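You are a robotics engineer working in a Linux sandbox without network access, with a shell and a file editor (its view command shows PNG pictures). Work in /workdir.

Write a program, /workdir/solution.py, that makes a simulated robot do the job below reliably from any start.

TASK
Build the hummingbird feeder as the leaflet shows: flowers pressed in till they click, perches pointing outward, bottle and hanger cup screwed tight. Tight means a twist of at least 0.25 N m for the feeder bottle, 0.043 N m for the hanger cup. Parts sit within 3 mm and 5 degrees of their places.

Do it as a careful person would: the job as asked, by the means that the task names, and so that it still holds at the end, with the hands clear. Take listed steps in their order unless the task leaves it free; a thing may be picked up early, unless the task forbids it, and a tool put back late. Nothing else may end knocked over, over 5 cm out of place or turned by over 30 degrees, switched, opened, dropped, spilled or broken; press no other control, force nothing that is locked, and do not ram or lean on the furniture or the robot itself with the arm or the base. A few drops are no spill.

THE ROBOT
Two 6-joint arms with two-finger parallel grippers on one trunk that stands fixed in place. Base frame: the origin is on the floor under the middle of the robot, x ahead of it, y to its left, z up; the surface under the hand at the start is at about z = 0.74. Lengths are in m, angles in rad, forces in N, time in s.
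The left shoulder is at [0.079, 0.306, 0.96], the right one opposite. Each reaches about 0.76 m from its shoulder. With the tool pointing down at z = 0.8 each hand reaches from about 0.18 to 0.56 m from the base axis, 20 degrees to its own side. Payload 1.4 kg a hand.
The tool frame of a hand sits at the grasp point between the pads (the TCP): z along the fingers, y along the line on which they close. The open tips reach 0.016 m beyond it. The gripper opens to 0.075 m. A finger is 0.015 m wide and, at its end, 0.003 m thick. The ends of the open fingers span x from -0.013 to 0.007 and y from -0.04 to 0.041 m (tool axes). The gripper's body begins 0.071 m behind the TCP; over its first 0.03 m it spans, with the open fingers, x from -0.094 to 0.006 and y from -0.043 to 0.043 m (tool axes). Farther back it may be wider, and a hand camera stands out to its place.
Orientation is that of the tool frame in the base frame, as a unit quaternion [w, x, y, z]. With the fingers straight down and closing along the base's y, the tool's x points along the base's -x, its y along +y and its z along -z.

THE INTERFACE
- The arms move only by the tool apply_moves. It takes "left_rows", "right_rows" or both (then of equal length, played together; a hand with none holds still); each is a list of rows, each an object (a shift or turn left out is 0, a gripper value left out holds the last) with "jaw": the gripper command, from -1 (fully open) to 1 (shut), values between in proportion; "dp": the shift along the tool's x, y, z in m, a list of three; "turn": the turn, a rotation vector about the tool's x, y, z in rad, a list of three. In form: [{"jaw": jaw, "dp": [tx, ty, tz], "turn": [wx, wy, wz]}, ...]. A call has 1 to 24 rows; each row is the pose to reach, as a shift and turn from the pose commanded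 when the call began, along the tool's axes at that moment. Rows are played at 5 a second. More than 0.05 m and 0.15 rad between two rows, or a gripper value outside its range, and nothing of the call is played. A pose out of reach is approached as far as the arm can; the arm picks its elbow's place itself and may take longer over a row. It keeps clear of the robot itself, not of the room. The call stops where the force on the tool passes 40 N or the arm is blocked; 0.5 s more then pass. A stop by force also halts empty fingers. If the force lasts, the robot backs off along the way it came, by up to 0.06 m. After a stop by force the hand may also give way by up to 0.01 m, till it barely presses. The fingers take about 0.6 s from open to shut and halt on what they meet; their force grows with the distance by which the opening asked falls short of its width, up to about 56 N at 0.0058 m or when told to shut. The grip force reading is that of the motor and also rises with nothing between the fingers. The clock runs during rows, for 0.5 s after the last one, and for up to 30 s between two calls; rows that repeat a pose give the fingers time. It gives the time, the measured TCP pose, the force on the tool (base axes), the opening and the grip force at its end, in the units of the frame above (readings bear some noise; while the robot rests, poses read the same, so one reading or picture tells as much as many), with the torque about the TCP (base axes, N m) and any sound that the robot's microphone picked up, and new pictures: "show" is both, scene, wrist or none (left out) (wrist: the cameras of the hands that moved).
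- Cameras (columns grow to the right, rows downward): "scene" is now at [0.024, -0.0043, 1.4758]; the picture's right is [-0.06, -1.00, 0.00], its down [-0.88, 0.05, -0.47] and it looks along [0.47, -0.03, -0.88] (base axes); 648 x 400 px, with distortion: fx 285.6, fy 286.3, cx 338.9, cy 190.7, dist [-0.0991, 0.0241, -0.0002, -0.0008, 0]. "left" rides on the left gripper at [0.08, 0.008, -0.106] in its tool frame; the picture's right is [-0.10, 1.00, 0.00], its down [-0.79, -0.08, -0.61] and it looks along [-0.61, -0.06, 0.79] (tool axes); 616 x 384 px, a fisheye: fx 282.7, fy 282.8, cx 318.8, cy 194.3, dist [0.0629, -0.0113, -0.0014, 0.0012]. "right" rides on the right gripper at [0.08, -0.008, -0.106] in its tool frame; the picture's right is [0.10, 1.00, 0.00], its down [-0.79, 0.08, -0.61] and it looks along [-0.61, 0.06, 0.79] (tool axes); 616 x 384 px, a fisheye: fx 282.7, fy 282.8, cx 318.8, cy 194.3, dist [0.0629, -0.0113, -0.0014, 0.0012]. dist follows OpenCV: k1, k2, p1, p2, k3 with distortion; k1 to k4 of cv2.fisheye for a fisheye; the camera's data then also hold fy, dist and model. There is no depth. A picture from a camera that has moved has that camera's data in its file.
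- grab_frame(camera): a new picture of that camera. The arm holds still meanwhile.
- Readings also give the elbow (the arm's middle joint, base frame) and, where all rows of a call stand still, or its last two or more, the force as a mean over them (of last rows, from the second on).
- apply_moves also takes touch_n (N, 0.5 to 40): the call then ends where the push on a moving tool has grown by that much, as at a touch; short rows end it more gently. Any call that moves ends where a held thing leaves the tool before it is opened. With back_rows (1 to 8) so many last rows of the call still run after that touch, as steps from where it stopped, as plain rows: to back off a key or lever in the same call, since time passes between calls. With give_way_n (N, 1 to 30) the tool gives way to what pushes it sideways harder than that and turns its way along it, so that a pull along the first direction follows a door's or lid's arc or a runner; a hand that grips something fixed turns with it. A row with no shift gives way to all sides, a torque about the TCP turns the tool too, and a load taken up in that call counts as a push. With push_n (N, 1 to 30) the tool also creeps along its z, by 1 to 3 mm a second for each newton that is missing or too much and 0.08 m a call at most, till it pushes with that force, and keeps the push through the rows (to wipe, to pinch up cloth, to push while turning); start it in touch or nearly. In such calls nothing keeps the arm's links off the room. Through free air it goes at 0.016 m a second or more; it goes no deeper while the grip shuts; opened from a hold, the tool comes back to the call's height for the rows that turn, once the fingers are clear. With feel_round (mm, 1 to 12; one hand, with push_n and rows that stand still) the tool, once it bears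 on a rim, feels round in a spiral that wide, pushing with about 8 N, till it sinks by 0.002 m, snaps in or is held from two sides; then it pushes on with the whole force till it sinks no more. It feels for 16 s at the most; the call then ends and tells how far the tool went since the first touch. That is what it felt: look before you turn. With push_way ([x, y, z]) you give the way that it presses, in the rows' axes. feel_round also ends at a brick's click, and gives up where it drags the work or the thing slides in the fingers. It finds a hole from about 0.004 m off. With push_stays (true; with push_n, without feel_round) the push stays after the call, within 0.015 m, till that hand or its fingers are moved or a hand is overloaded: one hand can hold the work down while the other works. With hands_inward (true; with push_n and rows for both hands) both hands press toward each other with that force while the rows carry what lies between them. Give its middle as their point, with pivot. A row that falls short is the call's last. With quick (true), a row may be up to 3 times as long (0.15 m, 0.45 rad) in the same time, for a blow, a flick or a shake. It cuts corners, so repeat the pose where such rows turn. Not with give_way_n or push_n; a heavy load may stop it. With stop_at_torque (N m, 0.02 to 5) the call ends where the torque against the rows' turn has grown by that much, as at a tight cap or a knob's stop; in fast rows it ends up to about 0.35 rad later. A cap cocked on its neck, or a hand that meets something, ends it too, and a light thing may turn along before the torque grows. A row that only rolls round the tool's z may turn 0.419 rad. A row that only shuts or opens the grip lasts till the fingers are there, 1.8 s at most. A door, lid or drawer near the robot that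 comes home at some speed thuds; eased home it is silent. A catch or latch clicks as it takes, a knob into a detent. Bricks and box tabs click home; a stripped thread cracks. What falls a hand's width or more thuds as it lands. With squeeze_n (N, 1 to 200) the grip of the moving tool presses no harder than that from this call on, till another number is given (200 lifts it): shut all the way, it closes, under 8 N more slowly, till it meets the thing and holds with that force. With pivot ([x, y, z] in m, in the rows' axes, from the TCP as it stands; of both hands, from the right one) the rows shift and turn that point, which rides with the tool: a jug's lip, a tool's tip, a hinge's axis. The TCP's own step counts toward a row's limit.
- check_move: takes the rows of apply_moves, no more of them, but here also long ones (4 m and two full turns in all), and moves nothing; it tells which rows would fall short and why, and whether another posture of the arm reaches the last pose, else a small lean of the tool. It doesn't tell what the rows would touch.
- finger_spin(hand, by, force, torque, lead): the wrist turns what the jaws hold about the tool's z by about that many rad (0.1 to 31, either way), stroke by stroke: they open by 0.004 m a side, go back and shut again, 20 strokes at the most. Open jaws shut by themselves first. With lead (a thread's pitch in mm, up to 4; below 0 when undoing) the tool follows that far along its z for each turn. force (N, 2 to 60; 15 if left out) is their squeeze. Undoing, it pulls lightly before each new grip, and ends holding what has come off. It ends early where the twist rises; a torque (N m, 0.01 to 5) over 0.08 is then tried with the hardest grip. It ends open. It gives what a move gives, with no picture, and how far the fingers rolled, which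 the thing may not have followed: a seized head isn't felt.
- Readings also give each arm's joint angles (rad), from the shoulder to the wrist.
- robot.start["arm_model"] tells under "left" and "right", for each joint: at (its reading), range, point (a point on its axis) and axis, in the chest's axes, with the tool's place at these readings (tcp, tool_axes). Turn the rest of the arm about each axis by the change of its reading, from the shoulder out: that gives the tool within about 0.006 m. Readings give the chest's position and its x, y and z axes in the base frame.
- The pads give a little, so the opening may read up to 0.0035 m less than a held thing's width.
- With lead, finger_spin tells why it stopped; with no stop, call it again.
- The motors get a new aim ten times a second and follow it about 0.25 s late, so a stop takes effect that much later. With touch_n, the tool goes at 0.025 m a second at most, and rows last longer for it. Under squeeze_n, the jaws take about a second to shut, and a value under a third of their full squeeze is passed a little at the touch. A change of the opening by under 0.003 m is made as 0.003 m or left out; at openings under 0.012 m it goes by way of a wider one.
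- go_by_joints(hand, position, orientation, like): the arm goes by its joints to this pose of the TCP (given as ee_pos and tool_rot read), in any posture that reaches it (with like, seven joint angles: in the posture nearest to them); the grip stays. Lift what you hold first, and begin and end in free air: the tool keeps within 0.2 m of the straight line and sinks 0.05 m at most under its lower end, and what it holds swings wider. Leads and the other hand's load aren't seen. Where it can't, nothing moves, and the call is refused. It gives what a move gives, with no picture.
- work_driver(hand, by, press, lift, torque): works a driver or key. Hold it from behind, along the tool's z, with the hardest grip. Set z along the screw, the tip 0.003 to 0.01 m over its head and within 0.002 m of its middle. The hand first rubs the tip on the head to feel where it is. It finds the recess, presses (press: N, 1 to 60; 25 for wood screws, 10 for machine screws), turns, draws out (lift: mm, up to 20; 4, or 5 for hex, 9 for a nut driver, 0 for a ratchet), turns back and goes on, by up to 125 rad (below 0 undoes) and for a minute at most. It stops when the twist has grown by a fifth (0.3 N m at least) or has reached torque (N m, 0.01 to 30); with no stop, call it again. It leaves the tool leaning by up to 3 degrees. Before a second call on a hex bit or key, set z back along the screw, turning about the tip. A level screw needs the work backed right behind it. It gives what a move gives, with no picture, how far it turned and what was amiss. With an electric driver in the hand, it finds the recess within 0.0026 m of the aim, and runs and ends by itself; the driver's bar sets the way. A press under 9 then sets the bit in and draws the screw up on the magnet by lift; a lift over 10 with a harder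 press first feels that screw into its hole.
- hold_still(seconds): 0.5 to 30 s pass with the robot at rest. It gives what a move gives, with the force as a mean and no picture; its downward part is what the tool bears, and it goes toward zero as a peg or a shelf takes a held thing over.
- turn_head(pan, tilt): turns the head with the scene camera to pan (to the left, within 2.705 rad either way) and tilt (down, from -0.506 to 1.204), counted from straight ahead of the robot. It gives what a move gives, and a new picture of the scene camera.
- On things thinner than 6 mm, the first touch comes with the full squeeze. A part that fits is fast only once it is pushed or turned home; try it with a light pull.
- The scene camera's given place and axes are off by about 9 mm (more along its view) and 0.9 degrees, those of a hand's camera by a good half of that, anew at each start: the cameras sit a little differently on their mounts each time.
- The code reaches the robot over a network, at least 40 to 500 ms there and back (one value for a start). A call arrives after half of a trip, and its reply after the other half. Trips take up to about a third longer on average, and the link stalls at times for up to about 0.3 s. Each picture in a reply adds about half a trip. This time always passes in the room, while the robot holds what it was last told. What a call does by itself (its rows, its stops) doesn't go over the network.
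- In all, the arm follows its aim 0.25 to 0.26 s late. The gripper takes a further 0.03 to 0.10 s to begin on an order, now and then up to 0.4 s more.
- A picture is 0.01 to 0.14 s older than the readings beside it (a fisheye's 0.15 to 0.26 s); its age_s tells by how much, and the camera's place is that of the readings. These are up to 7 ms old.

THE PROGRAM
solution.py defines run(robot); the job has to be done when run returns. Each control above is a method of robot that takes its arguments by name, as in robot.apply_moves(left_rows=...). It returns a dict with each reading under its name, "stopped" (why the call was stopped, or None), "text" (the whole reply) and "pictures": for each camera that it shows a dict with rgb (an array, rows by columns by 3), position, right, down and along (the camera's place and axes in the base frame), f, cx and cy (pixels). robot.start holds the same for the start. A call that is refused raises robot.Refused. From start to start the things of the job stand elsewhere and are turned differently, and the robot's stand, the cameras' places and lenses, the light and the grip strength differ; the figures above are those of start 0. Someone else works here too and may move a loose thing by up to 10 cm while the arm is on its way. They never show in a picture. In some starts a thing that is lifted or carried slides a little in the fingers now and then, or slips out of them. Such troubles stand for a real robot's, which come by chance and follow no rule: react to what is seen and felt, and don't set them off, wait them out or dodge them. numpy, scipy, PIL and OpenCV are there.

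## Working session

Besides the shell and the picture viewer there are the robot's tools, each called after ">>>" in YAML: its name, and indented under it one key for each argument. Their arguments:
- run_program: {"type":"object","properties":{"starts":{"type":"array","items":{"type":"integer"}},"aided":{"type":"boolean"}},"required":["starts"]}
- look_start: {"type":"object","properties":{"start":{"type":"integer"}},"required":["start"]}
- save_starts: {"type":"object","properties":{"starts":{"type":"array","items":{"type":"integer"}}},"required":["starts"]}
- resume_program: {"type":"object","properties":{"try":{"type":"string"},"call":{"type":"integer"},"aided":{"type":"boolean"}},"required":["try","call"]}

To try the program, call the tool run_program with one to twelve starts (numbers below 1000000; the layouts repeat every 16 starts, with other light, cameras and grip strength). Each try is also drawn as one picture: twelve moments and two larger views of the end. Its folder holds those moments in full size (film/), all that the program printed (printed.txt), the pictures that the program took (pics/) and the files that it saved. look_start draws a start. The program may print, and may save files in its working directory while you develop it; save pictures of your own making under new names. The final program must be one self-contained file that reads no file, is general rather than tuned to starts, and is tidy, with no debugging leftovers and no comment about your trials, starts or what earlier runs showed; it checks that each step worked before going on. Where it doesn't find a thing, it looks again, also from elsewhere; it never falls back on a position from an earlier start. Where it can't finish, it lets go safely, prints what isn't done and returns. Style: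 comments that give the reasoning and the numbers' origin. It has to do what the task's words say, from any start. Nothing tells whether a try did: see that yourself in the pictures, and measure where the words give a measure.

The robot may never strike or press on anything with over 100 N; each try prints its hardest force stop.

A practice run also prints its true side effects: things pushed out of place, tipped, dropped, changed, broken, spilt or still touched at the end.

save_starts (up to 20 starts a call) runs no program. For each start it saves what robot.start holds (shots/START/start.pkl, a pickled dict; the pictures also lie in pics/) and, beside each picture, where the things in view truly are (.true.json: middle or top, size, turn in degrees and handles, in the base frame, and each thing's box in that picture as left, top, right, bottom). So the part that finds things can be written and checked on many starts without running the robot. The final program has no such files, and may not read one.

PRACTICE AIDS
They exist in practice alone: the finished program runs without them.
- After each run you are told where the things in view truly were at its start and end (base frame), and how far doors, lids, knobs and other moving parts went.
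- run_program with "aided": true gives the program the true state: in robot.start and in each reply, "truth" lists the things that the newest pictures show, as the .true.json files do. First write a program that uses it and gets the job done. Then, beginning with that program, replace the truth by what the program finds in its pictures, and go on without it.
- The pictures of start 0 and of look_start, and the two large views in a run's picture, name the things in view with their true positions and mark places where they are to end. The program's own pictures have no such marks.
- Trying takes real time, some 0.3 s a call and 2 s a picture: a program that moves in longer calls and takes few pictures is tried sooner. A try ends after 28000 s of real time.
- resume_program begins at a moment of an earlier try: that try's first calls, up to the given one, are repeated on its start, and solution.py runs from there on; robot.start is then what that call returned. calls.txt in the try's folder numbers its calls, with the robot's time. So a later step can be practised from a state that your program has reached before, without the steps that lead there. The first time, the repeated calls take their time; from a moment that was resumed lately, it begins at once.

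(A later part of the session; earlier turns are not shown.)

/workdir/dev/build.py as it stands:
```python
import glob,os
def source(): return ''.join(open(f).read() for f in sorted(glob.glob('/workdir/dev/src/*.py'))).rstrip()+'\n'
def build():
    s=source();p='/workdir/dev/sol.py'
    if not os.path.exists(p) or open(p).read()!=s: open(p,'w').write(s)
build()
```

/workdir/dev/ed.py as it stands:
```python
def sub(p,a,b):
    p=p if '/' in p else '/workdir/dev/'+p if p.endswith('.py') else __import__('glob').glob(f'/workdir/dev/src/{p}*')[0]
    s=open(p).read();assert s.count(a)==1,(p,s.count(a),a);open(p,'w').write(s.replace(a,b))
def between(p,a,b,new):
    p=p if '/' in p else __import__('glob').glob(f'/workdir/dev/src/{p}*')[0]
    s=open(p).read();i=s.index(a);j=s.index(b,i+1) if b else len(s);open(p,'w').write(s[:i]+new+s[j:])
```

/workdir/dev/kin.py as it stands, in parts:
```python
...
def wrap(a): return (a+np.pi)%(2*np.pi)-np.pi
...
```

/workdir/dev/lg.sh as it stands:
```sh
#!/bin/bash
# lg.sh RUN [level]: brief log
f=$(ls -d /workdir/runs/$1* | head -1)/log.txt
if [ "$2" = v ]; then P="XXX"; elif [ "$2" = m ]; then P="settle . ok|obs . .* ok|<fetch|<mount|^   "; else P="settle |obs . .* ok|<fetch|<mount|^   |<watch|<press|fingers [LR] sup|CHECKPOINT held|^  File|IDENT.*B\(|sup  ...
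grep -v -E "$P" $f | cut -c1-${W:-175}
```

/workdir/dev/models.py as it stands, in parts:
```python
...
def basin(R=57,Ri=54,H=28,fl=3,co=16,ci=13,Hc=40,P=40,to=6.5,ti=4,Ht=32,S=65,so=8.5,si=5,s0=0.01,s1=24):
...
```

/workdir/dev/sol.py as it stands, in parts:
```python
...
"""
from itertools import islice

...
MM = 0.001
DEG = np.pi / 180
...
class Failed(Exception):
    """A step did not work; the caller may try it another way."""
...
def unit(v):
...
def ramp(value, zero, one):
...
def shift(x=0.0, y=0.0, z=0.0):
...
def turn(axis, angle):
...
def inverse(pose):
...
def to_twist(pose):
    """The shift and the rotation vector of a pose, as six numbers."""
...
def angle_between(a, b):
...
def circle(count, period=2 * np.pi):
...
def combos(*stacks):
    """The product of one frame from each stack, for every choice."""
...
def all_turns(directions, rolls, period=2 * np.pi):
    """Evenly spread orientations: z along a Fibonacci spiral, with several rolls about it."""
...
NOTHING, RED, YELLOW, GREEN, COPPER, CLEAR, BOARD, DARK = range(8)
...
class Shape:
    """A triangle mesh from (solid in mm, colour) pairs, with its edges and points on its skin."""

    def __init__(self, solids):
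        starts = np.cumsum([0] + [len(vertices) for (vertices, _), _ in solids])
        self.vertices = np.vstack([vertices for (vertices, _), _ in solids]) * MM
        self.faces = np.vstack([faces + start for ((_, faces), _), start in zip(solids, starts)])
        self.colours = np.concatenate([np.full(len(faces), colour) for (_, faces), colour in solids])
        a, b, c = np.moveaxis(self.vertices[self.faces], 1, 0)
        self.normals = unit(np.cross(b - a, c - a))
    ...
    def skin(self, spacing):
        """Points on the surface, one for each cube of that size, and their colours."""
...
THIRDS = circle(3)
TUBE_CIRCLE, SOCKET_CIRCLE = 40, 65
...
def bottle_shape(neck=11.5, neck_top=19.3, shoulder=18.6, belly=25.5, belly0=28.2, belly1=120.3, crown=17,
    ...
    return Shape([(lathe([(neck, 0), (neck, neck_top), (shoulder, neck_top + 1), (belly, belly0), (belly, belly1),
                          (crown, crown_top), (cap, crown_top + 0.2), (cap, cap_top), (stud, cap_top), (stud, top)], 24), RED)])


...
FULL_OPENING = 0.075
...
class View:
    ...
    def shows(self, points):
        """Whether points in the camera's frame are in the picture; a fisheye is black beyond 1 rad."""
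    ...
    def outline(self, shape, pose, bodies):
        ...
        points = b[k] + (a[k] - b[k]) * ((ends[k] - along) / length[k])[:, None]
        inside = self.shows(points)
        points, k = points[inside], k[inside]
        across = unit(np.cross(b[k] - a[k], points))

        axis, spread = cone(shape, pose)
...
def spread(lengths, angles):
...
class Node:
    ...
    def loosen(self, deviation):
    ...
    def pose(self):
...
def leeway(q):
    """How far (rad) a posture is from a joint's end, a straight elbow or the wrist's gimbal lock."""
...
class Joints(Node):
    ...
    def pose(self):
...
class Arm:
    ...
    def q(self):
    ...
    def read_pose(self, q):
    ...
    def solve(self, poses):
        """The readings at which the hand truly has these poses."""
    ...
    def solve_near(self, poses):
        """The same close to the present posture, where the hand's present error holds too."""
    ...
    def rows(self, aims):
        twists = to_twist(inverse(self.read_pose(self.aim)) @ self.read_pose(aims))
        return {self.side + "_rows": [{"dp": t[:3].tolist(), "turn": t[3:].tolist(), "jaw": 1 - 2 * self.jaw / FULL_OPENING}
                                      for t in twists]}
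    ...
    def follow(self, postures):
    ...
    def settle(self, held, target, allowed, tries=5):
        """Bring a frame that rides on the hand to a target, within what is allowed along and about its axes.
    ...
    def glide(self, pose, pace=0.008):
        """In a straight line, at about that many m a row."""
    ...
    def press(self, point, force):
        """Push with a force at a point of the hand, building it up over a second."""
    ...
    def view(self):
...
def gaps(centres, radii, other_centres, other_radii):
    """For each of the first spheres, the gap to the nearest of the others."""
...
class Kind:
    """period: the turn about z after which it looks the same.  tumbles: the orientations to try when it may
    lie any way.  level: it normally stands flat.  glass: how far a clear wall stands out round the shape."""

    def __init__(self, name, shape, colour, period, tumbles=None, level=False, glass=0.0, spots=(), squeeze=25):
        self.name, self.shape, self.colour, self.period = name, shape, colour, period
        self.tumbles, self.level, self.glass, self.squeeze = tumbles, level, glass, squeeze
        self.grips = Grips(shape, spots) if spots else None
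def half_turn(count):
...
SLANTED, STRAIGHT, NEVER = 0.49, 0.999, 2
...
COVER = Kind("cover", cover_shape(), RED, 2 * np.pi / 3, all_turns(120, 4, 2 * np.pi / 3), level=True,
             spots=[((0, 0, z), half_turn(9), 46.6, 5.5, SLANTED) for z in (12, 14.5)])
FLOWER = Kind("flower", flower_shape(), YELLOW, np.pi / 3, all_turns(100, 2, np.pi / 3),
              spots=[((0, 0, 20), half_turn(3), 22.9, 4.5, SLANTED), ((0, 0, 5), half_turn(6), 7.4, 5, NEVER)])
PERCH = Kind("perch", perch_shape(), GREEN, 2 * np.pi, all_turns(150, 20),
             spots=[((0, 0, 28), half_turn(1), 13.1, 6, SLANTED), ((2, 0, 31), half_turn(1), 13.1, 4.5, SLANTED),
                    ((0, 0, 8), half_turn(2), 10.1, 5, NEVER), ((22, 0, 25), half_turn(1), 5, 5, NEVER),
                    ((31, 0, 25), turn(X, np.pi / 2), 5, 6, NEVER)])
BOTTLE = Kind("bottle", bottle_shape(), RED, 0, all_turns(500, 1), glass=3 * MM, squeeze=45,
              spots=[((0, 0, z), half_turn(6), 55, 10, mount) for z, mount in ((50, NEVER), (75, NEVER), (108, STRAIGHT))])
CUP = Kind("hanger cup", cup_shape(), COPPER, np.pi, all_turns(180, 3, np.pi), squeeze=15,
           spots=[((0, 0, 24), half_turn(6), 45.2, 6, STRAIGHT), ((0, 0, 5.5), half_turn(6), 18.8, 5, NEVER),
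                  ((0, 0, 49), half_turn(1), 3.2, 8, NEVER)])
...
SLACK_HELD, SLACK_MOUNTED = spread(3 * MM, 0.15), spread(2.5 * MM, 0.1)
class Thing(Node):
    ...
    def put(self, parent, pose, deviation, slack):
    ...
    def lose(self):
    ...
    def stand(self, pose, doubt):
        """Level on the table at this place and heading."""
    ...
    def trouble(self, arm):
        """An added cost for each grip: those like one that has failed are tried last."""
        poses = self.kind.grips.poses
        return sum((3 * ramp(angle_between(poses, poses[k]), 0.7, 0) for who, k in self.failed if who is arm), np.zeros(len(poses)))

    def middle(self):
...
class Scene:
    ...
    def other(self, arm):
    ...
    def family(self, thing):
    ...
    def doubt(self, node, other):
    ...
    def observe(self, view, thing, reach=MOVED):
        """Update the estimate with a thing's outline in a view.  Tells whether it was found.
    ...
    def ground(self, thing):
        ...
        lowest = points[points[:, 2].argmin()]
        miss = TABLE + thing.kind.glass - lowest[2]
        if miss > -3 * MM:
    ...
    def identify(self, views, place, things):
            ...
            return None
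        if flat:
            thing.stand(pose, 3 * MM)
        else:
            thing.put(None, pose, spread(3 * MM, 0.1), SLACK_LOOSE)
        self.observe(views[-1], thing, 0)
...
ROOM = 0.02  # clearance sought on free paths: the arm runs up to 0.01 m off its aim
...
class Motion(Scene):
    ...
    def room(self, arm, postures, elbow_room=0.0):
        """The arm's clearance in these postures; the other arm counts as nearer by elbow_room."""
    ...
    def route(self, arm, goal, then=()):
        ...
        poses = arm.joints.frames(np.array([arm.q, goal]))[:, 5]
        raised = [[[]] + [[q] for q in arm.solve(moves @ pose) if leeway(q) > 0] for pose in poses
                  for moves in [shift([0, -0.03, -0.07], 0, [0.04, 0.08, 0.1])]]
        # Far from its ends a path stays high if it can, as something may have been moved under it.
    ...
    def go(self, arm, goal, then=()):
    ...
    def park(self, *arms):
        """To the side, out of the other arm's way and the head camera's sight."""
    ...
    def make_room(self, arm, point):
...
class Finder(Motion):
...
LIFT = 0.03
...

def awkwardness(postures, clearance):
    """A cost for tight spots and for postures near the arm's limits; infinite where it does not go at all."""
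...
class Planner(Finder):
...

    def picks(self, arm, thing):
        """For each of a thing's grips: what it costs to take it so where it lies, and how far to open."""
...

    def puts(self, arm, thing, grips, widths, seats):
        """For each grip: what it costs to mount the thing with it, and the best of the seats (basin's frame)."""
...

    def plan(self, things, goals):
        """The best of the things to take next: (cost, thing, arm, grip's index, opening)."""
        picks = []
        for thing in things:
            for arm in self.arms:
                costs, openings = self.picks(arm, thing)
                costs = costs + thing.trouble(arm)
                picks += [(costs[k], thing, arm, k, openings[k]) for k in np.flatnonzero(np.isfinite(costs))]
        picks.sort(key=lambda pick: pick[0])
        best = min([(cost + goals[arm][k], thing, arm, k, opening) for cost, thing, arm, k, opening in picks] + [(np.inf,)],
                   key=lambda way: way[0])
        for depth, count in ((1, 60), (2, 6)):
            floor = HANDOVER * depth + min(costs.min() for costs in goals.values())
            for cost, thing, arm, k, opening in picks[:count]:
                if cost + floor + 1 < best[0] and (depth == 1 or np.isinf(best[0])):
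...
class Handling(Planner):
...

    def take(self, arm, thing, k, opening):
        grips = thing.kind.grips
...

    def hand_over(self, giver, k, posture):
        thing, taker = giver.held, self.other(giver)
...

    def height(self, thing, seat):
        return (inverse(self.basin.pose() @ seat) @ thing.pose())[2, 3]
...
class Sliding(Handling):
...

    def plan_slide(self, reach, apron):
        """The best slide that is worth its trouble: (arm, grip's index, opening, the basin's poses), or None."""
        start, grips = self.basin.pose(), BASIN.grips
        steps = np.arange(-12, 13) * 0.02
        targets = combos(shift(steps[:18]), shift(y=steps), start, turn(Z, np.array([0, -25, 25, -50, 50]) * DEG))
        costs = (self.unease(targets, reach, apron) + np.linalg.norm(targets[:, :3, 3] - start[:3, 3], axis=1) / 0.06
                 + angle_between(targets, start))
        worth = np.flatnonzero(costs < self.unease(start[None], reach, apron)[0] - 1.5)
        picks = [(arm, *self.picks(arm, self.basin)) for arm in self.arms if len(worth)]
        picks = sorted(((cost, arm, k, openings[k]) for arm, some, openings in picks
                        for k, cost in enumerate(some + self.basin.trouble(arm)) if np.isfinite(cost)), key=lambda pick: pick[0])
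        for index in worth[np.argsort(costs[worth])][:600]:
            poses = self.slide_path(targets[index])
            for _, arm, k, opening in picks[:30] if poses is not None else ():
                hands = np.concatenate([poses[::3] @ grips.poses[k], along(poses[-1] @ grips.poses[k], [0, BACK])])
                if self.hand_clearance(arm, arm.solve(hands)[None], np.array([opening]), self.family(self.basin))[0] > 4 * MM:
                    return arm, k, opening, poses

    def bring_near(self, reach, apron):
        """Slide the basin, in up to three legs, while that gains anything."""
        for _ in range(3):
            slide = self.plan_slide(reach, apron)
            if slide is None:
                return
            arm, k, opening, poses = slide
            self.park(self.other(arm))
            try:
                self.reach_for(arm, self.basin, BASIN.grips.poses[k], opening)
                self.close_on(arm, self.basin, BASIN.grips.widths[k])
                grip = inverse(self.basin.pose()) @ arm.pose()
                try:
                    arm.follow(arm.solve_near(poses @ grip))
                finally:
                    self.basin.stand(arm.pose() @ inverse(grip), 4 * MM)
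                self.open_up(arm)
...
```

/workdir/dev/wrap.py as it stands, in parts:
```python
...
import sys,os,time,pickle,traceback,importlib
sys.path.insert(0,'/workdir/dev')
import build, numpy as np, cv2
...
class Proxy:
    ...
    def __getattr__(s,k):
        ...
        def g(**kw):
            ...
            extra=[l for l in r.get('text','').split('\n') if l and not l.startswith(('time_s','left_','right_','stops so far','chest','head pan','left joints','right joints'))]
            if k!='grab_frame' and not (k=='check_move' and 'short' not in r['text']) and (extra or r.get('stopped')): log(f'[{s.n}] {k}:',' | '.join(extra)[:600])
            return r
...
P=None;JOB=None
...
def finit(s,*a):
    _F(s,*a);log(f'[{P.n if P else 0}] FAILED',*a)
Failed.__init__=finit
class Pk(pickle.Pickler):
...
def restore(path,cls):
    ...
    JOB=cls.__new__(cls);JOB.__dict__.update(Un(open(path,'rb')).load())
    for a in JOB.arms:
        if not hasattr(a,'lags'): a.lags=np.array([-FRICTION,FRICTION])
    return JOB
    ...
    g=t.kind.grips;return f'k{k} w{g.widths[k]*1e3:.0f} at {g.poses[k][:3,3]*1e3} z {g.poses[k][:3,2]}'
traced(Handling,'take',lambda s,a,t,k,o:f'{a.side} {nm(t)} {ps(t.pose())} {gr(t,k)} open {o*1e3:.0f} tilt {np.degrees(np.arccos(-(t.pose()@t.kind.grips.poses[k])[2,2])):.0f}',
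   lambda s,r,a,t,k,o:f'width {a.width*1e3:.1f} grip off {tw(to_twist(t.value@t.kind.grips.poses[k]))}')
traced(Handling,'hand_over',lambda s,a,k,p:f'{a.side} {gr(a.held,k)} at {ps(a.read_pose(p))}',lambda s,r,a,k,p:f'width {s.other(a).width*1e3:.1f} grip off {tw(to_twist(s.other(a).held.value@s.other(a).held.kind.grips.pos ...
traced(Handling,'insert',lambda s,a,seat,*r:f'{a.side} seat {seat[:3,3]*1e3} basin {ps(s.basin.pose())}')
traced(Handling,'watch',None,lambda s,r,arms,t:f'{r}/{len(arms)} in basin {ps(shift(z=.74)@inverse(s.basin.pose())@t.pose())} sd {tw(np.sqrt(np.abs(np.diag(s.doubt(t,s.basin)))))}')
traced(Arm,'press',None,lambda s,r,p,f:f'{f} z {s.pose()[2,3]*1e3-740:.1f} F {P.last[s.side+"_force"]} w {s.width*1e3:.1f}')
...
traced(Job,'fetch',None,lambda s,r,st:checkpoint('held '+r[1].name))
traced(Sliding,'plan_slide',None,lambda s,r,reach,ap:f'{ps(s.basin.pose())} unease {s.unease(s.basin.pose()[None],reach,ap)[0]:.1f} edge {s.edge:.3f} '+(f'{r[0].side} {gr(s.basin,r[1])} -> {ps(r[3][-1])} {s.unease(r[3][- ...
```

```bash
cd /workdir; python - <<'E'
import sys; sys.path.insert(0,'dev')
from ed import *
# rotation vectors run on past half a turn
sub('50','''        twists = to_twist(inverse(self.read_pose(self.aim)) @ self.read_pose(aims))
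''','''        twists, last = to_twist(inverse(self.read_pose(self.aim)) @ self.read_pose(aims)), np.zeros(3)
        for twist in twists:  # past half a turn, a rotation vector has to run on and not flip
            twist[3:] = last = min(twist[3:], twist[3:] - 2 * np.pi * unit(twist[3:]), key=lambda way: np.linalg.norm(way - last))
''')
# glass
sub('20','''    """A triangle mesh from (solid in mm, colour) pairs, with its edges and points on its skin."""

    def __init__(self, solids):
''','''    """A triangle mesh from (solid in mm, colour) pairs, with its edges and points on its skin.

    glass: how far a clear wall stands out round it.
    """

    def __init__(self, solids, glass=0.0):
        self.glass = glass
''')
sub('20','(stud, cap_top), (stud, top)], 24), RED)])','(stud, cap_top), (stud, top)], 24), RED)],\n                 glass=3 * MM)')
sub('55','''  level: it normally stands flat.  glass: how far a clear wall stands out round the shape."""''','''  level: it normally stands flat."""''')
sub('55','level=False, glass=0.0, spots','level=False, spots')
sub('55','self.tumbles, self.level, self.glass, self.squeeze = tumbles, level, glass, squeeze','self.tumbles, self.level, self.squeeze = tumbles, level, squeeze')
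sub('55','all_turns(500, 1), glass=3 * MM, squeeze','all_turns(500, 1), squeeze')
sub('30','''        inside = self.shows(points)
''','''        inside = self.shows(points)
        if shape.glass:  # seen at under 33 degrees, a clear wall mirrors the room and shows nothing behind it
            inside &= abs((unit(b[k] - a[k]) * unit(points)).sum(1)) < np.cos(33 * DEG)
''')
E
sed -i 's/\.kind\.glass/.shape.glass/g' dev/src/*.py; grep -n "glass" dev/src/*.py | cut -c1-140
python - <<'E'
import sys; sys.path.insert(0,'/workdir/dev')
from ed import *
between('80','    def picks(self, arm, thing):','    def puts(','''    def picks(self, arm, thing, lean=0.0):
        """All ways to take a thing where it lies.  lean: tilts its grips, which are 15 degrees apart, a little more."""
        grips = thing.kind.grips
        leaning = grips.poses @ turn(Y, lean)
        poses = thing.pose() @ leaning
        postures = arm.solve(np.concatenate([along(poses, [0, 0.012, BACK]), (shift(z=LIFT) @ poses)[:, None]], 1))
        openings = np.minimum(grips.widths + [[16 * MM], [9 * MM]], FULL_OPENING)
        costs = np.array([awkwardness(postures, self.hand_clearance(arm, postures, some, [thing]))
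                          + ramp(grips.gaps[k], 4 * MM, 0) + 0.6 * k for k, some in enumerate(openings)])
        choice = costs.argmin(0), np.arange(len(poses))
        costs = costs[choice] + 1.5 * (1 + poses[:, 2, 2]) + 0.8 * (grips.widths < 6 * MM) + thing.trouble(arm)
        return [Pick(costs[k], thing, arm, k, leaning[k], grips.widths[k], openings[choice][k]) for k in np.flatnonzero(np.isfinite(costs))]

    def all_picks(self, things, lean=0.0):
        return sorted((pick for thing in things for arm in self.arms for pick in self.picks(arm, thing, lean)), key=lambda pick: pick.cost)

''')
sub('80','''def awkwardness(''','''Pick = namedtuple("Pick", "cost thing arm index grip width opening")


def awkwardness(''')
sub('10','from itertools import islice','from collections import namedtuple\nfrom itertools import islice')
between('80','    def plan(self, things, goals):',None,'''    def plan(self, things, goals):
        """The pick that leads to mounting one of the things most easily, or None."""
        for lean in np.array([0, 5, -5]) * DEG:
            picks = self.all_picks(things, lean)
            least, best = min([(np.inf, None)] + [(pick.cost + goals[pick.arm][pick.index], pick) for pick in picks], key=lambda way: way[0])
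            for depth, count in ((1, 60), (2, 6)):
                floor = HANDOVER * depth + min(costs.min() for costs in goals.values())
                for pick in picks[:count]:
                    if pick.cost + floor + 1 < least and (depth == 1 or best is None):
                        cost = pick.cost + self.onward(pick.arm, pick.thing, pick.grip, pick.width, goals, depth)[0]
                        least, best = min((least, best), (cost, pick), key=lambda way: way[0])
            if best:
                return best
''')
between('85','    def take(self, arm, thing, k, opening):','    def hand_over(','''    def grasp(self, pick):
        """Close a hand on a thing.  A pick that fails is remembered, so that others are tried first."""
        try:
            self.make_room(pick.arm, pick.thing.middle())
            self.reach_for(pick.arm, pick.thing, pick.grip, pick.opening)
            self.close_on(pick.arm, pick.thing, pick.width)
        except Failed as mishap:
            if not isinstance(mishap, Changed):
                pick.thing.failed.append(pick)
            raise

    def take(self, pick):
        self.grasp(pick)
        self.hold(pick.arm, pick.thing)
        pick.arm.glide(shift(z=LIFT) @ pick.arm.pose(), 0.005)
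        self.observe(pick.arm.view(), pick.thing)

''')
sub('55','''        return sum((3 * ramp(angle_between(poses, poses[k]), 0.7, 0) for who, k in self.failed if who is arm), np.zeros(len(poses)))''',
'''        return sum((3 * ramp(angle_between(poses, pick.grip), 0.7, 0) for pick in self.failed if pick.arm is arm), np.zeros(len(poses)))''')
between('87','    def plan_slide(',None,'''    def plan_slide(self, reach, apron):
        """The best slide that is worth its trouble, as the pick and the basin's poses; or None."""
        start, steps = self.basin.pose(), np.arange(-12, 13) * 0.02
        targets = combos(shift(steps[:18]), shift(y=steps), start, turn(Z, np.array([0, -25, 25, -50, 50]) * DEG))
        costs = (self.unease(targets, reach, apron) + np.linalg.norm(targets[:, :3, 3] - start[:3, 3], axis=1) / 0.06
                 + angle_between(targets, start))
        worth = np.flatnonzero(costs < self.unease(start[None], reach, apron)[0] - 1.5)
        picks = self.all_picks([self.basin])[:30] if len(worth) else []
        for index in worth[np.argsort(costs[worth])][:600]:
            poses = self.slide_path(targets[index])
            for pick in picks if poses is not None else ():
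                hands = np.concatenate([poses[::3] @ pick.grip, along(poses[-1] @ pick.grip, [0, BACK])])
                if self.hand_clearance(pick.arm, pick.arm.solve(hands)[None], np.array([pick.opening]), self.family(self.basin))[0] > 4 * MM:
                    return pick, poses

    def bring_near(self, reach, apron):
        """Slide the basin, in up to three legs, while that gains anything."""
        for _ in range(3):
            slide = self.plan_slide(reach, apron)
            if slide is None:
                return
            pick, poses = slide
            arm = pick.arm
            self.park(self.other(arm))
            self.grasp(pick)
            grip = inverse(self.basin.pose()) @ arm.pose()
            try:
                arm.follow(arm.solve_near(poses @ grip))
            finally:
                self.basin.stand(arm.pose() @ inverse(grip), 4 * MM)
            self.open_up(arm)
            self.back_off(arm)
            self.sight(arm, self.basin)
''')
between('85','    def height(self, thing, seat):',None,'''    def watch(self, arms, thing, base):
        """Views of a part and of what it goes on, from these arms; tells how many showed both."""
        views = [arm.view() for arm in arms]
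        return sum([all([self.observe(view, some) for some in dict.fromkeys([self.basin, base, thing])]) for view in views])

    def spot(self, arm, point):
        """Post the other arm's camera across this one's line of sight, where it can; gives the arms that see."""
        try:
            self.post(self.other(arm), point, [unit(point - arm.camera.pose()[:3, 3])], 0.2, without=self.family(self.basin))
        except Failed:
            return [arm]
        return [arm, self.other(arm)]

    def insert(self, arm, base, seat, mouth, inside):
        """Lower the held part toward its seat on the base; gives the arms that watch it.

        mouth: the height over the seat at which the two first meet.  inside: a height that it only gets to in its hole.
        """
        thing, watchers = arm.held, [arm]

        def at(height):
            return base.pose() @ seat @ shift(z=height)

        def height_now():
            return (inverse(at(0)) @ thing.pose())[2, 3]

        self.make_room(arm, self.basin.middle())
        above, pressed = arm.solve(at(np.array([mouth + 0.018, -0.015])) @ inverse(thing.value))
        self.go(arm, above, [pressed])
        self.sight(arm, self.basin)
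        for attempt in range(5):
            if attempt == (0 if thing.kind.screwed else 1):  # these hide their own ends from the hand's camera
                watchers = self.spot(arm, at(mouth + 0.01)[:3, 3])
                self.watch(watchers, thing, base)
            arm.glide(at(mouth + 0.005) @ inverse(thing.value), 0.005)
            if not self.watch(watchers, thing, base):
                continue
            arm.settle(thing.value, at(mouth + 0.003), FOR_FIT)
            self.watch(watchers, thing, base)
            for height in np.arange(mouth + 0.001, 0, -0.002):
                if height_now() > height - 0.0005:
                    arm.settle(thing.value, at(height), FOR_FIT, 3)
                if height_now() > height + 0.0035:
                    break
            self.watch(watchers, thing, base)
            if height_now() < inside:
                return watchers
            arm.glide(shift(z=mouth + 0.01 - height_now()) @ arm.pose(), 0.005)
        raise Failed(f"the {thing.kind.name} does not go into its seat")
''')
sub('55','''level=False, spots=(), squeeze=25):
''','''level=False, spots=(), squeeze=25, screwed=False):
''')
sub('55','self.tumbles, self.level, self.squeeze = tumbles, level, squeeze','self.tumbles, self.level, self.squeeze, self.screwed = tumbles, level, squeeze, screwed')
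sub('55','all_turns(500, 1), squeeze=45,','all_turns(500, 1), squeeze=45, screwed=True,')
sub('55','squeeze=15,','squeeze=15, screwed=True,')
E
cat > dev/src/90_job.py <<'E'


# ---------------------------------------------------------------- the job

class Step:
    """One part to mount.  seats: its poses on its base that are all the same place.  mouth, inside: see insert.
    play: how freely it then sits.  forces: the pushes (N) that it gets."""

    def __init__(self, name, kind, seats, mouth, inside, play, forces=()):
        self.name, self.kind, self.seats, self.mouth, self.inside = name, kind, seats, mouth * MM, inside * MM
        self.play, self.forces = play, forces


SNUG = spread(0.25 * MM, 0.015)
COVER_STEPS = [Step("cover", COVER, shift(z=0.026) @ turn(Z, THIRDS), 12.6, 3.5, spread((0.6 * MM, 0.6 * MM, 0.2 * MM), (0.003, 0.003, 0.015)), [6])]
FLOWER_STEPS = [Step(f"flower {k + 1}", FLOWER, turn(Z, angle) @ shift(TUBE_CIRCLE * MM, 0, 0.0195) @ turn(Z, circle(12)), 12.7, 7, SNUG,
                     [8, 13, 18, 23, 28]) for k, angle in enumerate(THIRDS)]
PERCH_STEPS = [Step(f"perch {k + 1}", PERCH, seat[None], 18.8, 9, SNUG, [8, 14]) for k, seat in enumerate(PERCH_SEATS)]
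BOTTLE_STEPS = [Step("bottle", BOTTLE, shift(z=0.02) @ turn(Z, circle(12)), 18.6, 14, spread(0.5 * MM, 0.01))]
CUP_STEPS = [Step("hanger cup", CUP, shift(z=0.136) @ turn(Z, circle(12)), 11, 8, SNUG)]


class Job(Sliding):
    def __init__(self, robot):
        super().__init__(robot)
        self.done = {}

    def recover(self):
        """After a mishap: empty hands, clear of everything, and lost parts marked as such."""
        for arm in self.arms:
            if arm.held and arm.width < arm.span - 4 * MM:
                arm.held.lose()
                arm.held = None
        for arm in sorted(self.arms, key=lambda arm: arm.held is not None):
            if arm.held:
                arm.glide(shift(z=LIFT) @ arm.pose(), 0.005)
                self.lay_down(arm)
            elif self.room(arm, arm.q[None])[0] < 0.5 * ROOM:
                if arm.jaw == 0:
                    self.open_up(arm)
                self.back_off(arm)

    def loose(self, kind):
        return [thing for thing in self.things if thing.kind is kind and thing not in self.done.values()]

    def base(self, step):
        return self.bottle if step.kind is CUP else self.basin

    def anchor(self):
        """Mounted parts sit at their seats, but for their play: a cover that has shifted must not mislead."""
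        for step in COVER_STEPS + FLOWER_STEPS + PERCH_STEPS:
            thing = self.done.get(step.name)
            if thing:
                seat = step.seats[angle_between(step.seats, thing.value).argmin()]
                if step.kind is FLOWER:
                    seat = seat @ turn(Z, to_twist(inverse(seat) @ thing.value)[5])
                thing.put(self.basin, self.basin.pose() @ seat, step.play, SLACK_MOUNTED)
        self.basin.loosen(spread(1 * MM, (0.002, 0.002, 0.02)))

    def fetch(self, steps):
        """Get a part for one of these steps into a hand that can mount it; gives the arm, the step and the seat."""
        things = self.loose(steps[0].kind)
        base = inverse(self.basin.pose()) @ self.base(steps[0]).pose()
        seats = base @ np.concatenate([step.seats for step in steps])
        goals = self.goals(things[0], seats, self.arms)
        for attempt in range(3):
            pick = self.plan([thing for thing in things if thing.known], goals)
            if pick is None:
                break
            try:
                self.take(pick)
            except Failed as mishap:
                if isinstance(mishap, Changed) and attempt < 2:
                    self.recover()
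                    continue
                if pick.thing.parent is None:
                    pick.thing.lose()
                raise
            arm, seat = self.bring(pick.arm, np.isfinite(goals[pick.arm][pick.index]), seats, goals)
            seat = inverse(base) @ seat
            return arm, min(steps, key=lambda step: np.linalg.norm(step.seats[0, :3, 3] - seat[:3, 3])), seat
        raise Failed(f"there is no way to take and mount a {steps[0].kind.name}")

    def release(self, arm):
        """Leave the held part on the basin."""
        thing = arm.held
        self.open_up(arm)
        thing.put(self.basin, thing.pose(), spread(1.5 * MM, 0.04), SLACK_MOUNTED)
        self.back_off(arm)

    def mount(self, steps):
        arm, step, seat = self.fetch(steps)
        thing, base = arm.held, self.base(step)
        self.anchor()
        watchers = self.insert(arm, base, seat, step.mouth, step.inside)
        arm.heard = ""
        for force in step.forces:
            arm.press(thing.middle(), -force * Z)
            if "snap" in arm.heard:
                break
        self.release(arm)
        if not self.watch(watchers, thing, base) or abs((inverse(base.pose() @ seat) @ thing.pose())[2, 3]) > 3 * MM:
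            thing.lose()
            raise Failed(f"the {thing.kind.name} is not on its seat")
        self.done[step.name] = thing

    def work_through(self, steps):
        """These steps, in any order.  Tells whether all are done."""
        mishaps = 0
        while mishaps < 8:
            left = [step for step in steps if step.name not in self.done]
            if not left:
                return True
            try:
                self.mount(left)
            except Failed:
                mishaps += 1
                self.recover()
                self.search([thing for thing in self.things if thing.kind.colour != BOARD])
        return False
E
python - <<'E'
import sys,re; sys.path.insert(0,'/workdir/dev')
s=open('/workdir/dev/wrap.py').read()
a=s.index("traced(Handling,'take'");b=s.index("traced(Handling,'hand_over'")
s=s[:a]+'''traced(Handling,'grasp',lambda s,p:f'{p.arm.side} {nm(p.thing)} {ps(p.thing.pose())} {gr(p.thing,p.index)} open {p.opening*1e3:.0f} tilt {np.degrees(np.arccos(-(p.thing.pose()@p.grip)[2,2])):.0f} c {p.cost:.1f}')
traced(Handling,'take',None,lambda s,r,p:f'width {p.arm.width*1e3:.1f} grip off {tw(to_twist(p.thing.value@p.grip))}')
'''+s[b:]
s=s.replace("lambda s,a,seat,*r:f'{a.side} seat","lambda s,a,base,seat,*r:f'{a.side} seat").replace("lambda s,r,arms,t:f'{r}/{len(arms)} in basin {ps(shift(z=.74)@inverse(s.basin.pose())@t.pose())} sd {tw(np.sqrt(np.abs(np.diag(s.doubt(t,s.basin)))))}')","lambda s,r,arms,t,b:f'{r}/{len(arms)} in base {ps(shift(z=.74)@inverse(b.pose())@t.pose())} sd {tw(np.sqrt(np.abs(np.diag(s.doubt(t,b)))))}')")
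s=s.replace("f'{r[0].side} {gr(s.basin,r[1])} -> {ps(r[3][-1])} {s.unease(r[3][-1:],reach,ap)[0]:.1f}'","f'-> {ps(r[1][-1])} {s.unease(r[1][-1:],reach,ap)[0]:.1f}'")
s=s.replace("    for a in JOB.arms:\n        if not hasattr","    for t in JOB.things: t.failed=[f for f in getattr(t,'failed',[]) if isinstance(f,Pick)]\n    for a in JOB.arms:\n        if not hasattr")
s=s.replace("log(f'[{s.n}] {k}:',' | '.join(extra)[:600])","log(f'[{s.n}] {k}:',' | '.join(extra)[:400])")
open('/workdir/dev/wrap.py','w').write(s)
E
cat > solution.py <<'E'
import sys; sys.path.insert(0,'/workdir/dev')
from wrap import *
import wrap
def run(robot):
    job=begin(robot,Job,'/workdir/runs/020_start11/ck/700.pkl')
    try:
        job.mount([s for s in PERCH_STEPS if s.name not in job.done])
        arm,step,seat=job.fetch(BOTTLE_STEPS)
        job.anchor()
        job.insert(arm,job.basin,seat,step.mouth,step.inside)
        checkpoint('bottle in')
    except Exception:
        log(traceback.format_exc()); print('EXC')
E
cd tmp/m;  OMP_NUM_THREADS=1 python -c "
from wrap import *
job=restore('/workdir/runs/020_start11/ck/700.pkl',Job)
st=[s for s in PERCH_STEPS if s.name not in job.done]
g=job.goals(job.things[5],st[0].seats,job.arms);t=time.time();p=job.plan([job.things[5]],g);print(p.cost,p.arm.side,p.index,time.time()-t);job.anchor()
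" 2>&1 | tail -5
```

```text
dev/src/20_shapes.py:84:    glass: how far a clear wall stands out round it.
dev/src/20_shapes.py:87:    def __init__(self, solids, glass=0.0):
dev/src/20_shapes.py:88:        self.glass = glass
dev/src/20_shapes.py:168:                 glass=3 * MM)
dev/src/30_vision.py:136:        if shape.glass:  # seen at under 33 degrees, a clear wall mirrors the room and shows nothing behind it
dev/src/60_scene.py:151:        miss = TABLE + thing.shape.glass - lowest[2]
dev/src/70_motion.py:40:                        reach = limit + radii[some].max() + thing.shape.glass
dev/src/70_motion.py:42:                        gap[some] = np.minimum(gap[some], distance - radii[some] - thing.shape.glass)
dev/src/70_motion.py:52:            radii = np.r_[radii, np.full(len(points), 2 * MM + arm.held.shape.glass)]
dev/src/85_handling.py:105:        middles, heights = points.mean(1), points[..., 2].min(1) - thing.shape.glass
Traceback (most recent call last):
  File "<string>", line 2, in <module>
    from wrap import *
ModuleNotFoundError: No module named 'wrap'
```

```bash
cd /workdir/tmp/m;  OMP_NUM_THREADS=1 python -c "
import sys;sys.path.insert(0,'/workdir/dev')
from wrap import *
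job=restore('/workdir/runs/020_start11/ck/700.pkl',Job)
st=[s for s in PERCH_STEPS if s.name not in job.done]
g=job.goals(job.things[5],st[0].seats,job.arms);t=time.time();p=job.plan([job.things[5]],g);print(p.cost,p.arm.side,p.index,time.time()-t);job.anchor()
" 2>&1 | tail -5
```

```text
2.1850143219011207 right 14 1.5859382152557373
```

>>> resume_program:
  try: "020_start11"
  call: 700

```text
start 11: the program ran to its end; ended at 1595 s after 138 calls; force stops 0; side effects: hb bottle is still touched; picture: runs/021_start11/film.png
truly, at the start (base frame, m): feeder basin middle [0.425, 0.039, 0.76], turned -79.0 degrees; feeder cover middle [0.338, 0.229, 0.749], turned 70.0 degrees; feeder perch middle [0.464, -0.422, 0.747], turned -174.0 degrees; feeder perch middle [0.42, -0.168, 0.765], turned 72.0 degrees; feeder perch middle [0.231, -0.102, 0.747], turned 139.0 degrees; feeder flower middle [0.365, 0.338, 0.752], turned 27.0 degrees; feeder flower middle [0.307, 0.109, 0.752], turned 20.0 degrees; feeder flower middle [0.276, 0.053, 0.752], turned 66.0 degrees; feeder bottle middle [0.252, -0.2, 0.768], turned -107.0 degrees; hanger cup middle [0.296, -0.292, 0.763], turned -121.0 degrees; bottle rack middle [0.33, -0.16, 0.755], turned -90.0 degrees; perch board middle [0.454, -0.233, 0.755], turned -89.0 degrees; water filter leaflet middle [0.631, -0.19, 0.873], turned 90.0 degrees; flower board middle [0.46, 0.29, 0.752], turned -90.0 degrees; feeder leaflet middle [0.638, 0.257, 0.873], turned -90.0 degrees
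truly, at the end (base frame, m): feeder basin middle [0.385, 0.038, 0.76], turned -78.0 degrees; feeder cover middle [0.394, 0.039, 0.775], turned 41.0 degrees; feeder perch middle [0.447, -0.021, 0.761], turned -48.0 degrees; feeder perch middle [0.419, 0.116, 0.761], turned 72.0 degrees; feeder perch middle [0.315, 0.023, 0.761], turned -169.0 degrees; feeder flower middle [0.406, 0.077, 0.772], turned 162.0 degrees; feeder flower middle [0.355, 0.031, 0.772], turned 42.0 degrees; feeder flower middle [0.42, 0.009, 0.772], turned -107.0 degrees; feeder bottle middle [0.415, 0.08, 0.883], turned 165.0 degrees; hanger cup middle [0.296, -0.292, 0.763], turned -121.0 degrees; flower board middle [0.46, 0.29, 0.752], turned -90.0 degrees; feeder leaflet middle [0.638, 0.257, 0.873], turned -90.0 degrees; new diaphragm middle [0.36, -0.63, 0.749], turned -90.0 degrees; bottle rack middle [0.33, -0.16, 0.755], turned -90.0 degrees; perch board middle [0.454, -0.233, 0.755], turned -89.0 degrees; water filter leaflet middle [0.631, -0.19, 0.873], turned 90.0 degrees
EXC
```

```bash
cd /workdir; dev/lg.sh 021 m | tail -50
```

```text
[700] >grasp right perch5 (231.8 -120.0 2.2 | yaw 139.9 tilt 36.5) k14 w13 at [-8.5    0.    30.278] z [ 0.966  0.    -0.259] open 29 tilt 33 c 2.2
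[712] FAILED the perch is not where it was
[713] >grasp right perch5 (236.9 -122.7 4.2 | yaw 140.5 tilt 35.0) k16 w13 at [-7.621  0.    32.4  ] z [ 0.866  0.    -0.5  ] open 29 tilt 30 c 2.6
[726] <take width 13.3 grip off [-3.5 -0.2 4.9 mm 0.5 -0.5 0.1 deg]
[726] >hand_over right k147 w5 at [28.722  8.5   25.   ] z [ 0.259 -0.966  0.   ] at (338.7 -100.0 98.9 | yaw 169.9 tilt 118.3)
[745] <hand_over width 4.4 grip off [-0.8 0.0 -0.5 mm 1.2 0.3 -0.8 deg]
[745] >hand_over left k63 w13 at [ 2.   0.  41.3] z [ 0.  0. -1.] at (342.4 97.2 90.5 | yaw 169.9 tilt 141.4)
[765] <hand_over width 13.3 grip off [-0.9 -0.0 0.8 mm 0.5 0.1 -0.1 deg]
[765] CHECKPOINT held perch 3 t=1462 cpu=14
[765] >insert right seat [-32.5   -56.292   3.4  ] basin (377.9 38.8 0.7 | yaw -48.6 tilt 0.3)
[773] <watch 1/1 in base (-32.2 -56.1 26.5 | yaw -119.9 tilt 0.2) sd [0.4 0.2 0.4 mm 0.3 0.5 0.2 deg]
[774] <watch 1/1 in base (-32.1 -56.2 26.5 | yaw -119.9 tilt 0.2) sd [0.3 0.1 0.3 mm 0.3 0.4 0.1 deg]
[790] <watch 1/1 in base (-32.8 -55.7 6.1 | yaw -120.2 tilt 0.2) sd [0.3 0.2 0.3 mm 0.3 0.4 0.1 deg]
[791] <press [-0. -0. -8.] z 43.7 F [0.4, 0.4, 6.3] w 13.3
[792] <press [ -0.  -0. -14.] z 42.1 F [-0.2, 1.6, 14.5] w 13.3
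[796] <watch 1/1 in base (-32.3 -56.4 1.8 | yaw -120.4 tilt 0.6) sd [0.6 0.5 0.4 mm 0.9 0.9 0.3 deg]
[796] CHECKPOINT mounted perch 3 t=1513 cpu=16
[796] >grasp right bottle (213.8 -271.4 30.2 | yaw -10.5 tilt 89.4) k14 w55 at [-4.636  0.    51.242] z [ 0.966  0.    -0.259] open 71 tilt 15 c 0.1
[812] <take width 54.9 grip off [1.0 0.2 -2.5 mm -0.4 -0.9 -0.2 deg]
[812] >hand_over right k144 w55 at [ 0.     4.157 47.6  ] z [-0.    -0.866  0.5  ] at (412.0 108.2 169.9 | yaw 111.0 tilt 100.0)
[831] <hand_over width 54.9 grip off [1.5 1.8 -2.9 mm -0.0 -2.0 -0.1 deg]
[831] >hand_over left k500 w55 at [ -0.   -0.  112.8] z [ 0.  0. -1.] at (420.6 101.0 155.5 | yaw -132.8 tilt 128.6)
[838] FAILED the right arm finds no free way
Traceback (most recent call last):
  File "solution.py", line 8, in run
  File "/workdir/dev/wrap.py", line 126, in g
  File "/workdir/dev/sol.py", line 2090, in fetch
  File "/workdir/dev/sol.py", line 1869, in bring
  File "/workdir/dev/wrap.py", line 126, in g
  File "/workdir/dev/sol.py", line 1847, in hand_over
  File "/workdir/dev/sol.py", line 1788, in reach_for
  File "/workdir/dev/sol.py", line 1423, in go
sol.Failed: the right arm finds no free way
```

```bash
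cd /workdir; python - <<'E'
s=open('/workdir/dev/wrap.py').read()
s=s.replace("_F(s,*a);log(f'[{P.n if P else 0}] FAILED',*a)","_F(s,*a);log(f'[{P.n if P else 0}] FAILED',*a)\n    if JOB is not None and isinstance(P,Proxy): os.makedirs('ck',exist_ok=True);Pk(open(f'ck/{P.n}.pkl','wb')).dump(JOB.__dict__)")
s=s.replace("traced(Handling,'take',None,lambda s,r,p:f'width {p.arm.width*1e3:.1f} grip off {tw(to_twist(p.thing.value@p.grip))}')","traced(Handling,'take',None,lambda s,r,p:(checkpoint('held0'),f'width {p.arm.width*1e3:.1f} grip off {tw(to_twist(p.thing.value@p.grip))}')[1])")
open('/workdir/dev/wrap.py','w').write(s)
E
cat > dev/t8.py <<'E'
from wrap import *
job=restore('/workdir/runs/021_start11/ck/796.pkl',Job)
th=job.bottle;g=th.kind.grips;print(len(g.poses),g.mounts.sum())
goals=job.goals(th,BOTTLE_STEPS[0].seats,job.arms);print({a.side:np.round(goals[a][g.mounts],1) for a in job.arms})
for p in job.all_picks([th])[:14]:
    t=time.time();o=job.onward(p.arm,th,p.grip,p.width,goals,1);m=np.flatnonzero(g.mounts)
    print(p.arm.side,gr(th,p.index),'x',p.grip[:3,0],'%.1f'%p.cost,'on %.1f'%o[0],np.round(job.share(p.grip,p.width,g.poses[m],g.widths[m])*1e3),'%.1f'%(time.time()-t))
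E
cd tmp/m;  OMP_NUM_THREADS=1 python /workdir/dev/t8.py 2>&1 | cut -c1-250
```

```text
672 12
{'left': array([0., 0., 0., 0., 0., 0., 0., 0., 0., 0., 0., 0.]), 'right': array([0.7, 0.7, 0.7, 0.7, 0.7, 0.7, 0.7, 0.7, 0.7, 0.7, 0.7, 0.7])}
right k235 w55 at [-4.8  0.  75. ] z [1. 0. 0.] x [ 0.  0. -1.] 0.0 on inf [  1. -13.  -3. -19.  -1. -11.  -6.  -6. -11.  -1. -19.  -3.] 0.0
right k450 w55 at [ -4.8   0.  108. ] z [1. 0. 0.] x [ 0.  0. -1.] 0.0 on inf [ -4. -28.  -6. -27.  -8. -17. -13. -13. -17.  -8. -27.  -6.] 0.0
right k14 w55 at [-4.636  0.    51.242] z [ 0.966  0.    -0.259] x [-0.259  0.    -0.966] 0.1 on 3.6 [  8. -11.  -2. -15.  -7. -21. -10. -10. -21.  -7. -15.  -2.] 0.1
right k237 w55 at [-4.636  0.    76.242] z [ 0.966  0.    -0.259] x [-0.259  0.    -0.966] 0.1 on inf [ -1. -17.  -7. -26. -17. -23. -13. -13. -23. -17. -26.  -7.] 0.0
right k452 w55 at [ -4.636   0.    109.242] z [ 0.966  0.    -0.259] x [-0.259  0.    -0.966] 0.1 on inf [-15. -31. -18. -37. -14. -28. -19. -19. -28. -14. -37. -18.] 0.0
right k448 w55 at [ -4.636   0.    106.758] z [0.966 0.    0.259] x [ 0.259  0.    -0.966] 0.1 on inf [ -2. -15.  -5. -15.  -4. -16.  -6.  -6. -16.  -4. -15.  -5.] 0.0
right k50 w55 at [-4.157 -2.4   50.   ] z [0.866 0.5   0.   ] x [ 0.  0. -1.] 0.1 on 2.9 [10.  5. 19.  6. 10.  5. 11.  6.  5.  5.  6. 11.] 0.1
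left k455 w55 at [ -4.157   0.    110.4  ] z [ 0.866  0.    -0.5  ] x [0.5   0.    0.866] 0.2 on inf [-39. -45.  -9. -31.  -6. -11.  -6.  -6. -11.  -6. -31.  -9.] 0.0
right k239 w55 at [-4.157  0.    77.4  ] z [ 0.866  0.    -0.5  ] x [-0.5    0.    -0.866] 0.2 on inf [-17. -33. -14. -37. -26. -27. -29. -29. -27. -26. -37. -14.] 0.0
right k454 w55 at [ -4.157   0.    110.4  ] z [ 0.866  0.    -0.5  ] x [-0.5    0.    -0.866] 0.2 on inf [-42. -55. -18. -47. -28. -39. -32. -32. -39. -28. -47. -18.] 0.0
right k16 w55 at [-4.157  0.    52.4  ] z [ 0.866  0.    -0.5  ] x [-0.5    0.    -0.866] 0.2 on inf [ -7. -14. -14. -31. -26. -22. -21. -21. -22. -26. -31. -14.] 0.0
right k48 w55 at [-4.015 -2.318 48.758] z [0.837 0.483 0.259] x [ 0.224  0.129 -0.966] 0.2 on 3.0 [21. 22. 27. 29. 21. 22. 21. 20. 28. 28. 20. 21.] 0.2
left k457 w55 at [ -3.394   0.    111.394] z [ 0.707  0.    -0.707] x [0.707 0.    0.707] 0.4 on inf [-1000. -1000. -1000. -1000. -1000. -1000. -1000. -1000. -1000. -1000. -1000. -1000.] 0.0
right k52 w55 at [-4.015 -2.318 51.242] z [ 0.837  0.483 -0.259] x [-0.224 -0.129 -0.966] 0.5 on 3.6 [ -2. -15.   8. -11.  -2. -15.  -7. -21. -10. -10. -21.  -7.] 0.1
```

```bash
cd /workdir; python - <<'E'
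import sys; sys.path.insert(0,'dev')
from ed import *
sub('55','''spots=[((0, 0, z), half_turn(6), 55, 10, mount) for z, mount in ((50, NEVER), (75, NEVER), (108, STRAIGHT))])''',
'''spots=[((0, 0, z), half_turn(4), 55, 10, mount) for z, mount in ((42, NEVER), (56, NEVER), (80, NEVER), (108, STRAIGHT))])''')
sub('70','''        raised = [[[]] + [[q] for q in arm.solve(moves @ pose) if leeway(q) > 0] for pose in poses
                  for moves in [shift([0, -0.03, -0.07], 0, [0.04, 0.08, 0.1])]]''','''        lifts = shift([0, -0.03, -0.07], 0, [0.04, 0.08, 0.1])
        raised = [[[]] + [[q] for q in arm.solve(np.vstack([lifts @ pose, pose @ shift(z=[-0.045])])) if leeway(q) > 0] for pose in poses]''')
sub('60','''        if flat:
            thing.stand(pose, 3 * MM)
        else:
''','''        if thing.kind is BOTTLE:  # it is eight-sided and lies on one of its flats
            pose = pose @ turn(Z, np.arctan2(pose[2, 1], pose[2, 0]))
        if flat:
            thing.stand(pose, 3 * MM)
        else:
''')
E
cat > solution.py <<'E'
import sys; sys.path.insert(0,'/workdir/dev')
from wrap import *
import wrap
def run(robot):
    job=begin(robot,Job,'/workdir/runs/021_start11/ck/796.pkl')
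    b=job.bottle;p=b.pose();b.value=b.prior=p@turn(Z,np.arctan2(p[2,1],p[2,0]))
    try:
        arm,step,seat=job.fetch(BOTTLE_STEPS)
        job.anchor()
        job.insert(arm,job.basin,seat,step.mouth,step.inside)
        checkpoint('bottle in')
    except Exception:
        log(traceback.format_exc()); print('EXC')
E
```

```text
(no output)
```

>>> resume_program:
  try: "021_start11"
  call: 796

```text
start 11: the program ran to its end; ended at 1568 s after 35 calls; force stops 0; side effects: hb bottle is still touched; picture: runs/022_start11/film.png
truly, at the start (base frame, m): feeder basin middle [0.425, 0.039, 0.76], turned -79.0 degrees; feeder cover middle [0.338, 0.229, 0.749], turned 70.0 degrees; feeder perch middle [0.464, -0.422, 0.747], turned -174.0 degrees; feeder perch middle [0.42, -0.168, 0.765], turned 72.0 degrees; feeder perch middle [0.231, -0.102, 0.747], turned 139.0 degrees; feeder flower middle [0.365, 0.338, 0.752], turned 27.0 degrees; feeder flower middle [0.307, 0.109, 0.752], turned 20.0 degrees; feeder flower middle [0.276, 0.053, 0.752], turned 66.0 degrees; feeder bottle middle [0.252, -0.2, 0.768], turned -107.0 degrees; hanger cup middle [0.296, -0.292, 0.763], turned -121.0 degrees; bottle rack middle [0.33, -0.16, 0.755], turned -90.0 degrees; perch board middle [0.454, -0.233, 0.755], turned -89.0 degrees; water filter leaflet middle [0.631, -0.19, 0.873], turned 90.0 degrees; flower board middle [0.46, 0.29, 0.752], turned -90.0 degrees; feeder leaflet middle [0.638, 0.257, 0.873], turned -90.0 degrees
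truly, at the end (base frame, m): feeder basin middle [0.385, 0.038, 0.76], turned -78.0 degrees; feeder cover middle [0.394, 0.039, 0.775], turned 41.0 degrees; feeder perch middle [0.447, -0.021, 0.761], turned -48.0 degrees; feeder perch middle [0.419, 0.116, 0.761], turned 72.0 degrees; feeder perch middle [0.315, 0.023, 0.761], turned -169.0 degrees; feeder flower middle [0.406, 0.077, 0.772], turned 162.0 degrees; feeder flower middle [0.355, 0.031, 0.772], turned 42.0 degrees; feeder flower middle [0.42, 0.009, 0.772], turned -107.0 degrees; feeder bottle middle [0.351, -0.08, 0.839], turned -136.0 degrees; hanger cup middle [0.296, -0.292, 0.763], turned -121.0 degrees; bottle rack middle [0.33, -0.16, 0.755], turned -90.0 degrees; perch board middle [0.454, -0.233, 0.755], turned -89.0 degrees; water filter leaflet middle [0.631, -0.19, 0.873], turned 90.0 degrees; flower board middle [0.46, 0.29, 0.752], turned -90.0 degrees; feeder leaflet middle [0.638, 0.257, 0.873], turned -90.0 degrees
EXC
```

```bash
cd /workdir; dev/lg.sh 022 v | grep -v -E "settle . ok|^  " | tail -50
```

```text
[796] >grasp right bottle (213.8 -271.4 30.2 | yaw -107.1 tilt 89.4) k27 w55 at [ 4.8  0.  42. ] z [-1.  0. -0.] open 71 tilt 1 c 0.0
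[800] obs R bottle ok sup 0.57 0.61 n 155 rel [-1.9 0.5 0.1 mm 0.1 -0.0 -0.1 deg] own 0.7 0.1s
[805] obs R bottle ok sup 0.39 0.39 0.49 0.09 0.08 n 161 rel [-3.1 1.9 6.3 mm 0.4 -3.3 -6.1 deg] own 6.9 0.3s
[805] FAILED the bottle is not where it was
[806] >grasp right bottle (217.7 -265.8 27.5 | yaw 141.0 tilt 92.5) k181 w55 at [ 4.8  0.  56. ] z [-1.  0. -0.] open 71 tilt 7 c 0.0
[810] obs R bottle ok sup 0.42 0.55 0.68 n 170 rel [8.0 -0.6 -7.0 mm 0.2 -1.0 -0.6 deg] own 10.7 0.2s
[810] FAILED the bottle is not where it was
[811] >grasp right bottle (214.4 -271.7 35.7 | yaw 135.5 tilt 93.5) k25 w55 at [ 4.636  0.    43.242] z [-0.966  0.    -0.259] open 64 tilt 20 c 0.7
[815] obs R bottle ok sup 0.70 n 164 rel [0.1 -0.3 -1.0 mm 0.0 -0.1 0.0 deg] own 0.5 0.0s
[818] obs R bottle ok sup 0.67 n 150 rel [-0.2 0.5 -0.4 mm 0.0 -0.0 0.0 deg] own 0.2 0.0s
[823] obs R bottle ok sup 0.54 0.64 n 133 rel [3.7 0.3 -0.0 mm 0.4 -1.9 -0.0 deg] own 3.6 0.1s
[823] CHECKPOINT held0 t=1554 cpu=10
[823] <take width 55.3 grip off [0.7 0.4 -1.9 mm 0.0 1.9 -0.1 deg]
[823] >hand_over right k491 w55 at [ -0.    0.  112.8] z [ 0.  0. -1.] at (339.7 -85.0 98.1 | yaw -114.4 tilt 142.6)
[826] obs R bottle ok sup 0.61 0.59 n 143 rel [0.2 -0.0 -0.1 mm -0.0 0.0 0.0 deg] own 0.2 0.2s
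[831] obs L bottle NO sup 0.25 0.31 0.32 0.35 0.28 0.16 0.18 0.32 0.33 0.34 0.40 0.27 n 93 rel [0.0 0.0 0.0 mm 0.0 0.0 0.0 deg] own 0.0 0.6s
[831] FAILED the left camera does not find the bottle
Traceback (most recent call last):
sol.Failed: the left camera does not find the bottle
```

```bash
cd /workdir; python - <<'E'
import subprocess,cv2,numpy as np
ims=[]
for calls in (['800','805','815'],['823','826','831']):
    subprocess.run(['python','dev/zoom.py','022','160','0','480','330','1.4']+calls);ims.append(cv2.imread('tmp/a.png'))
subprocess.run(['python','dev/ov.py','022','805R','810R','815R','831L']);o=cv2.imread('tmp/a.png')
w=ims[0].shape[1];o=cv2.copyMakeBorder(o,0,0,0,w-o.shape[1],0)
cv2.imwrite('tmp/a.png',np.vstack(ims+[o]))
E
```

```text
4
```

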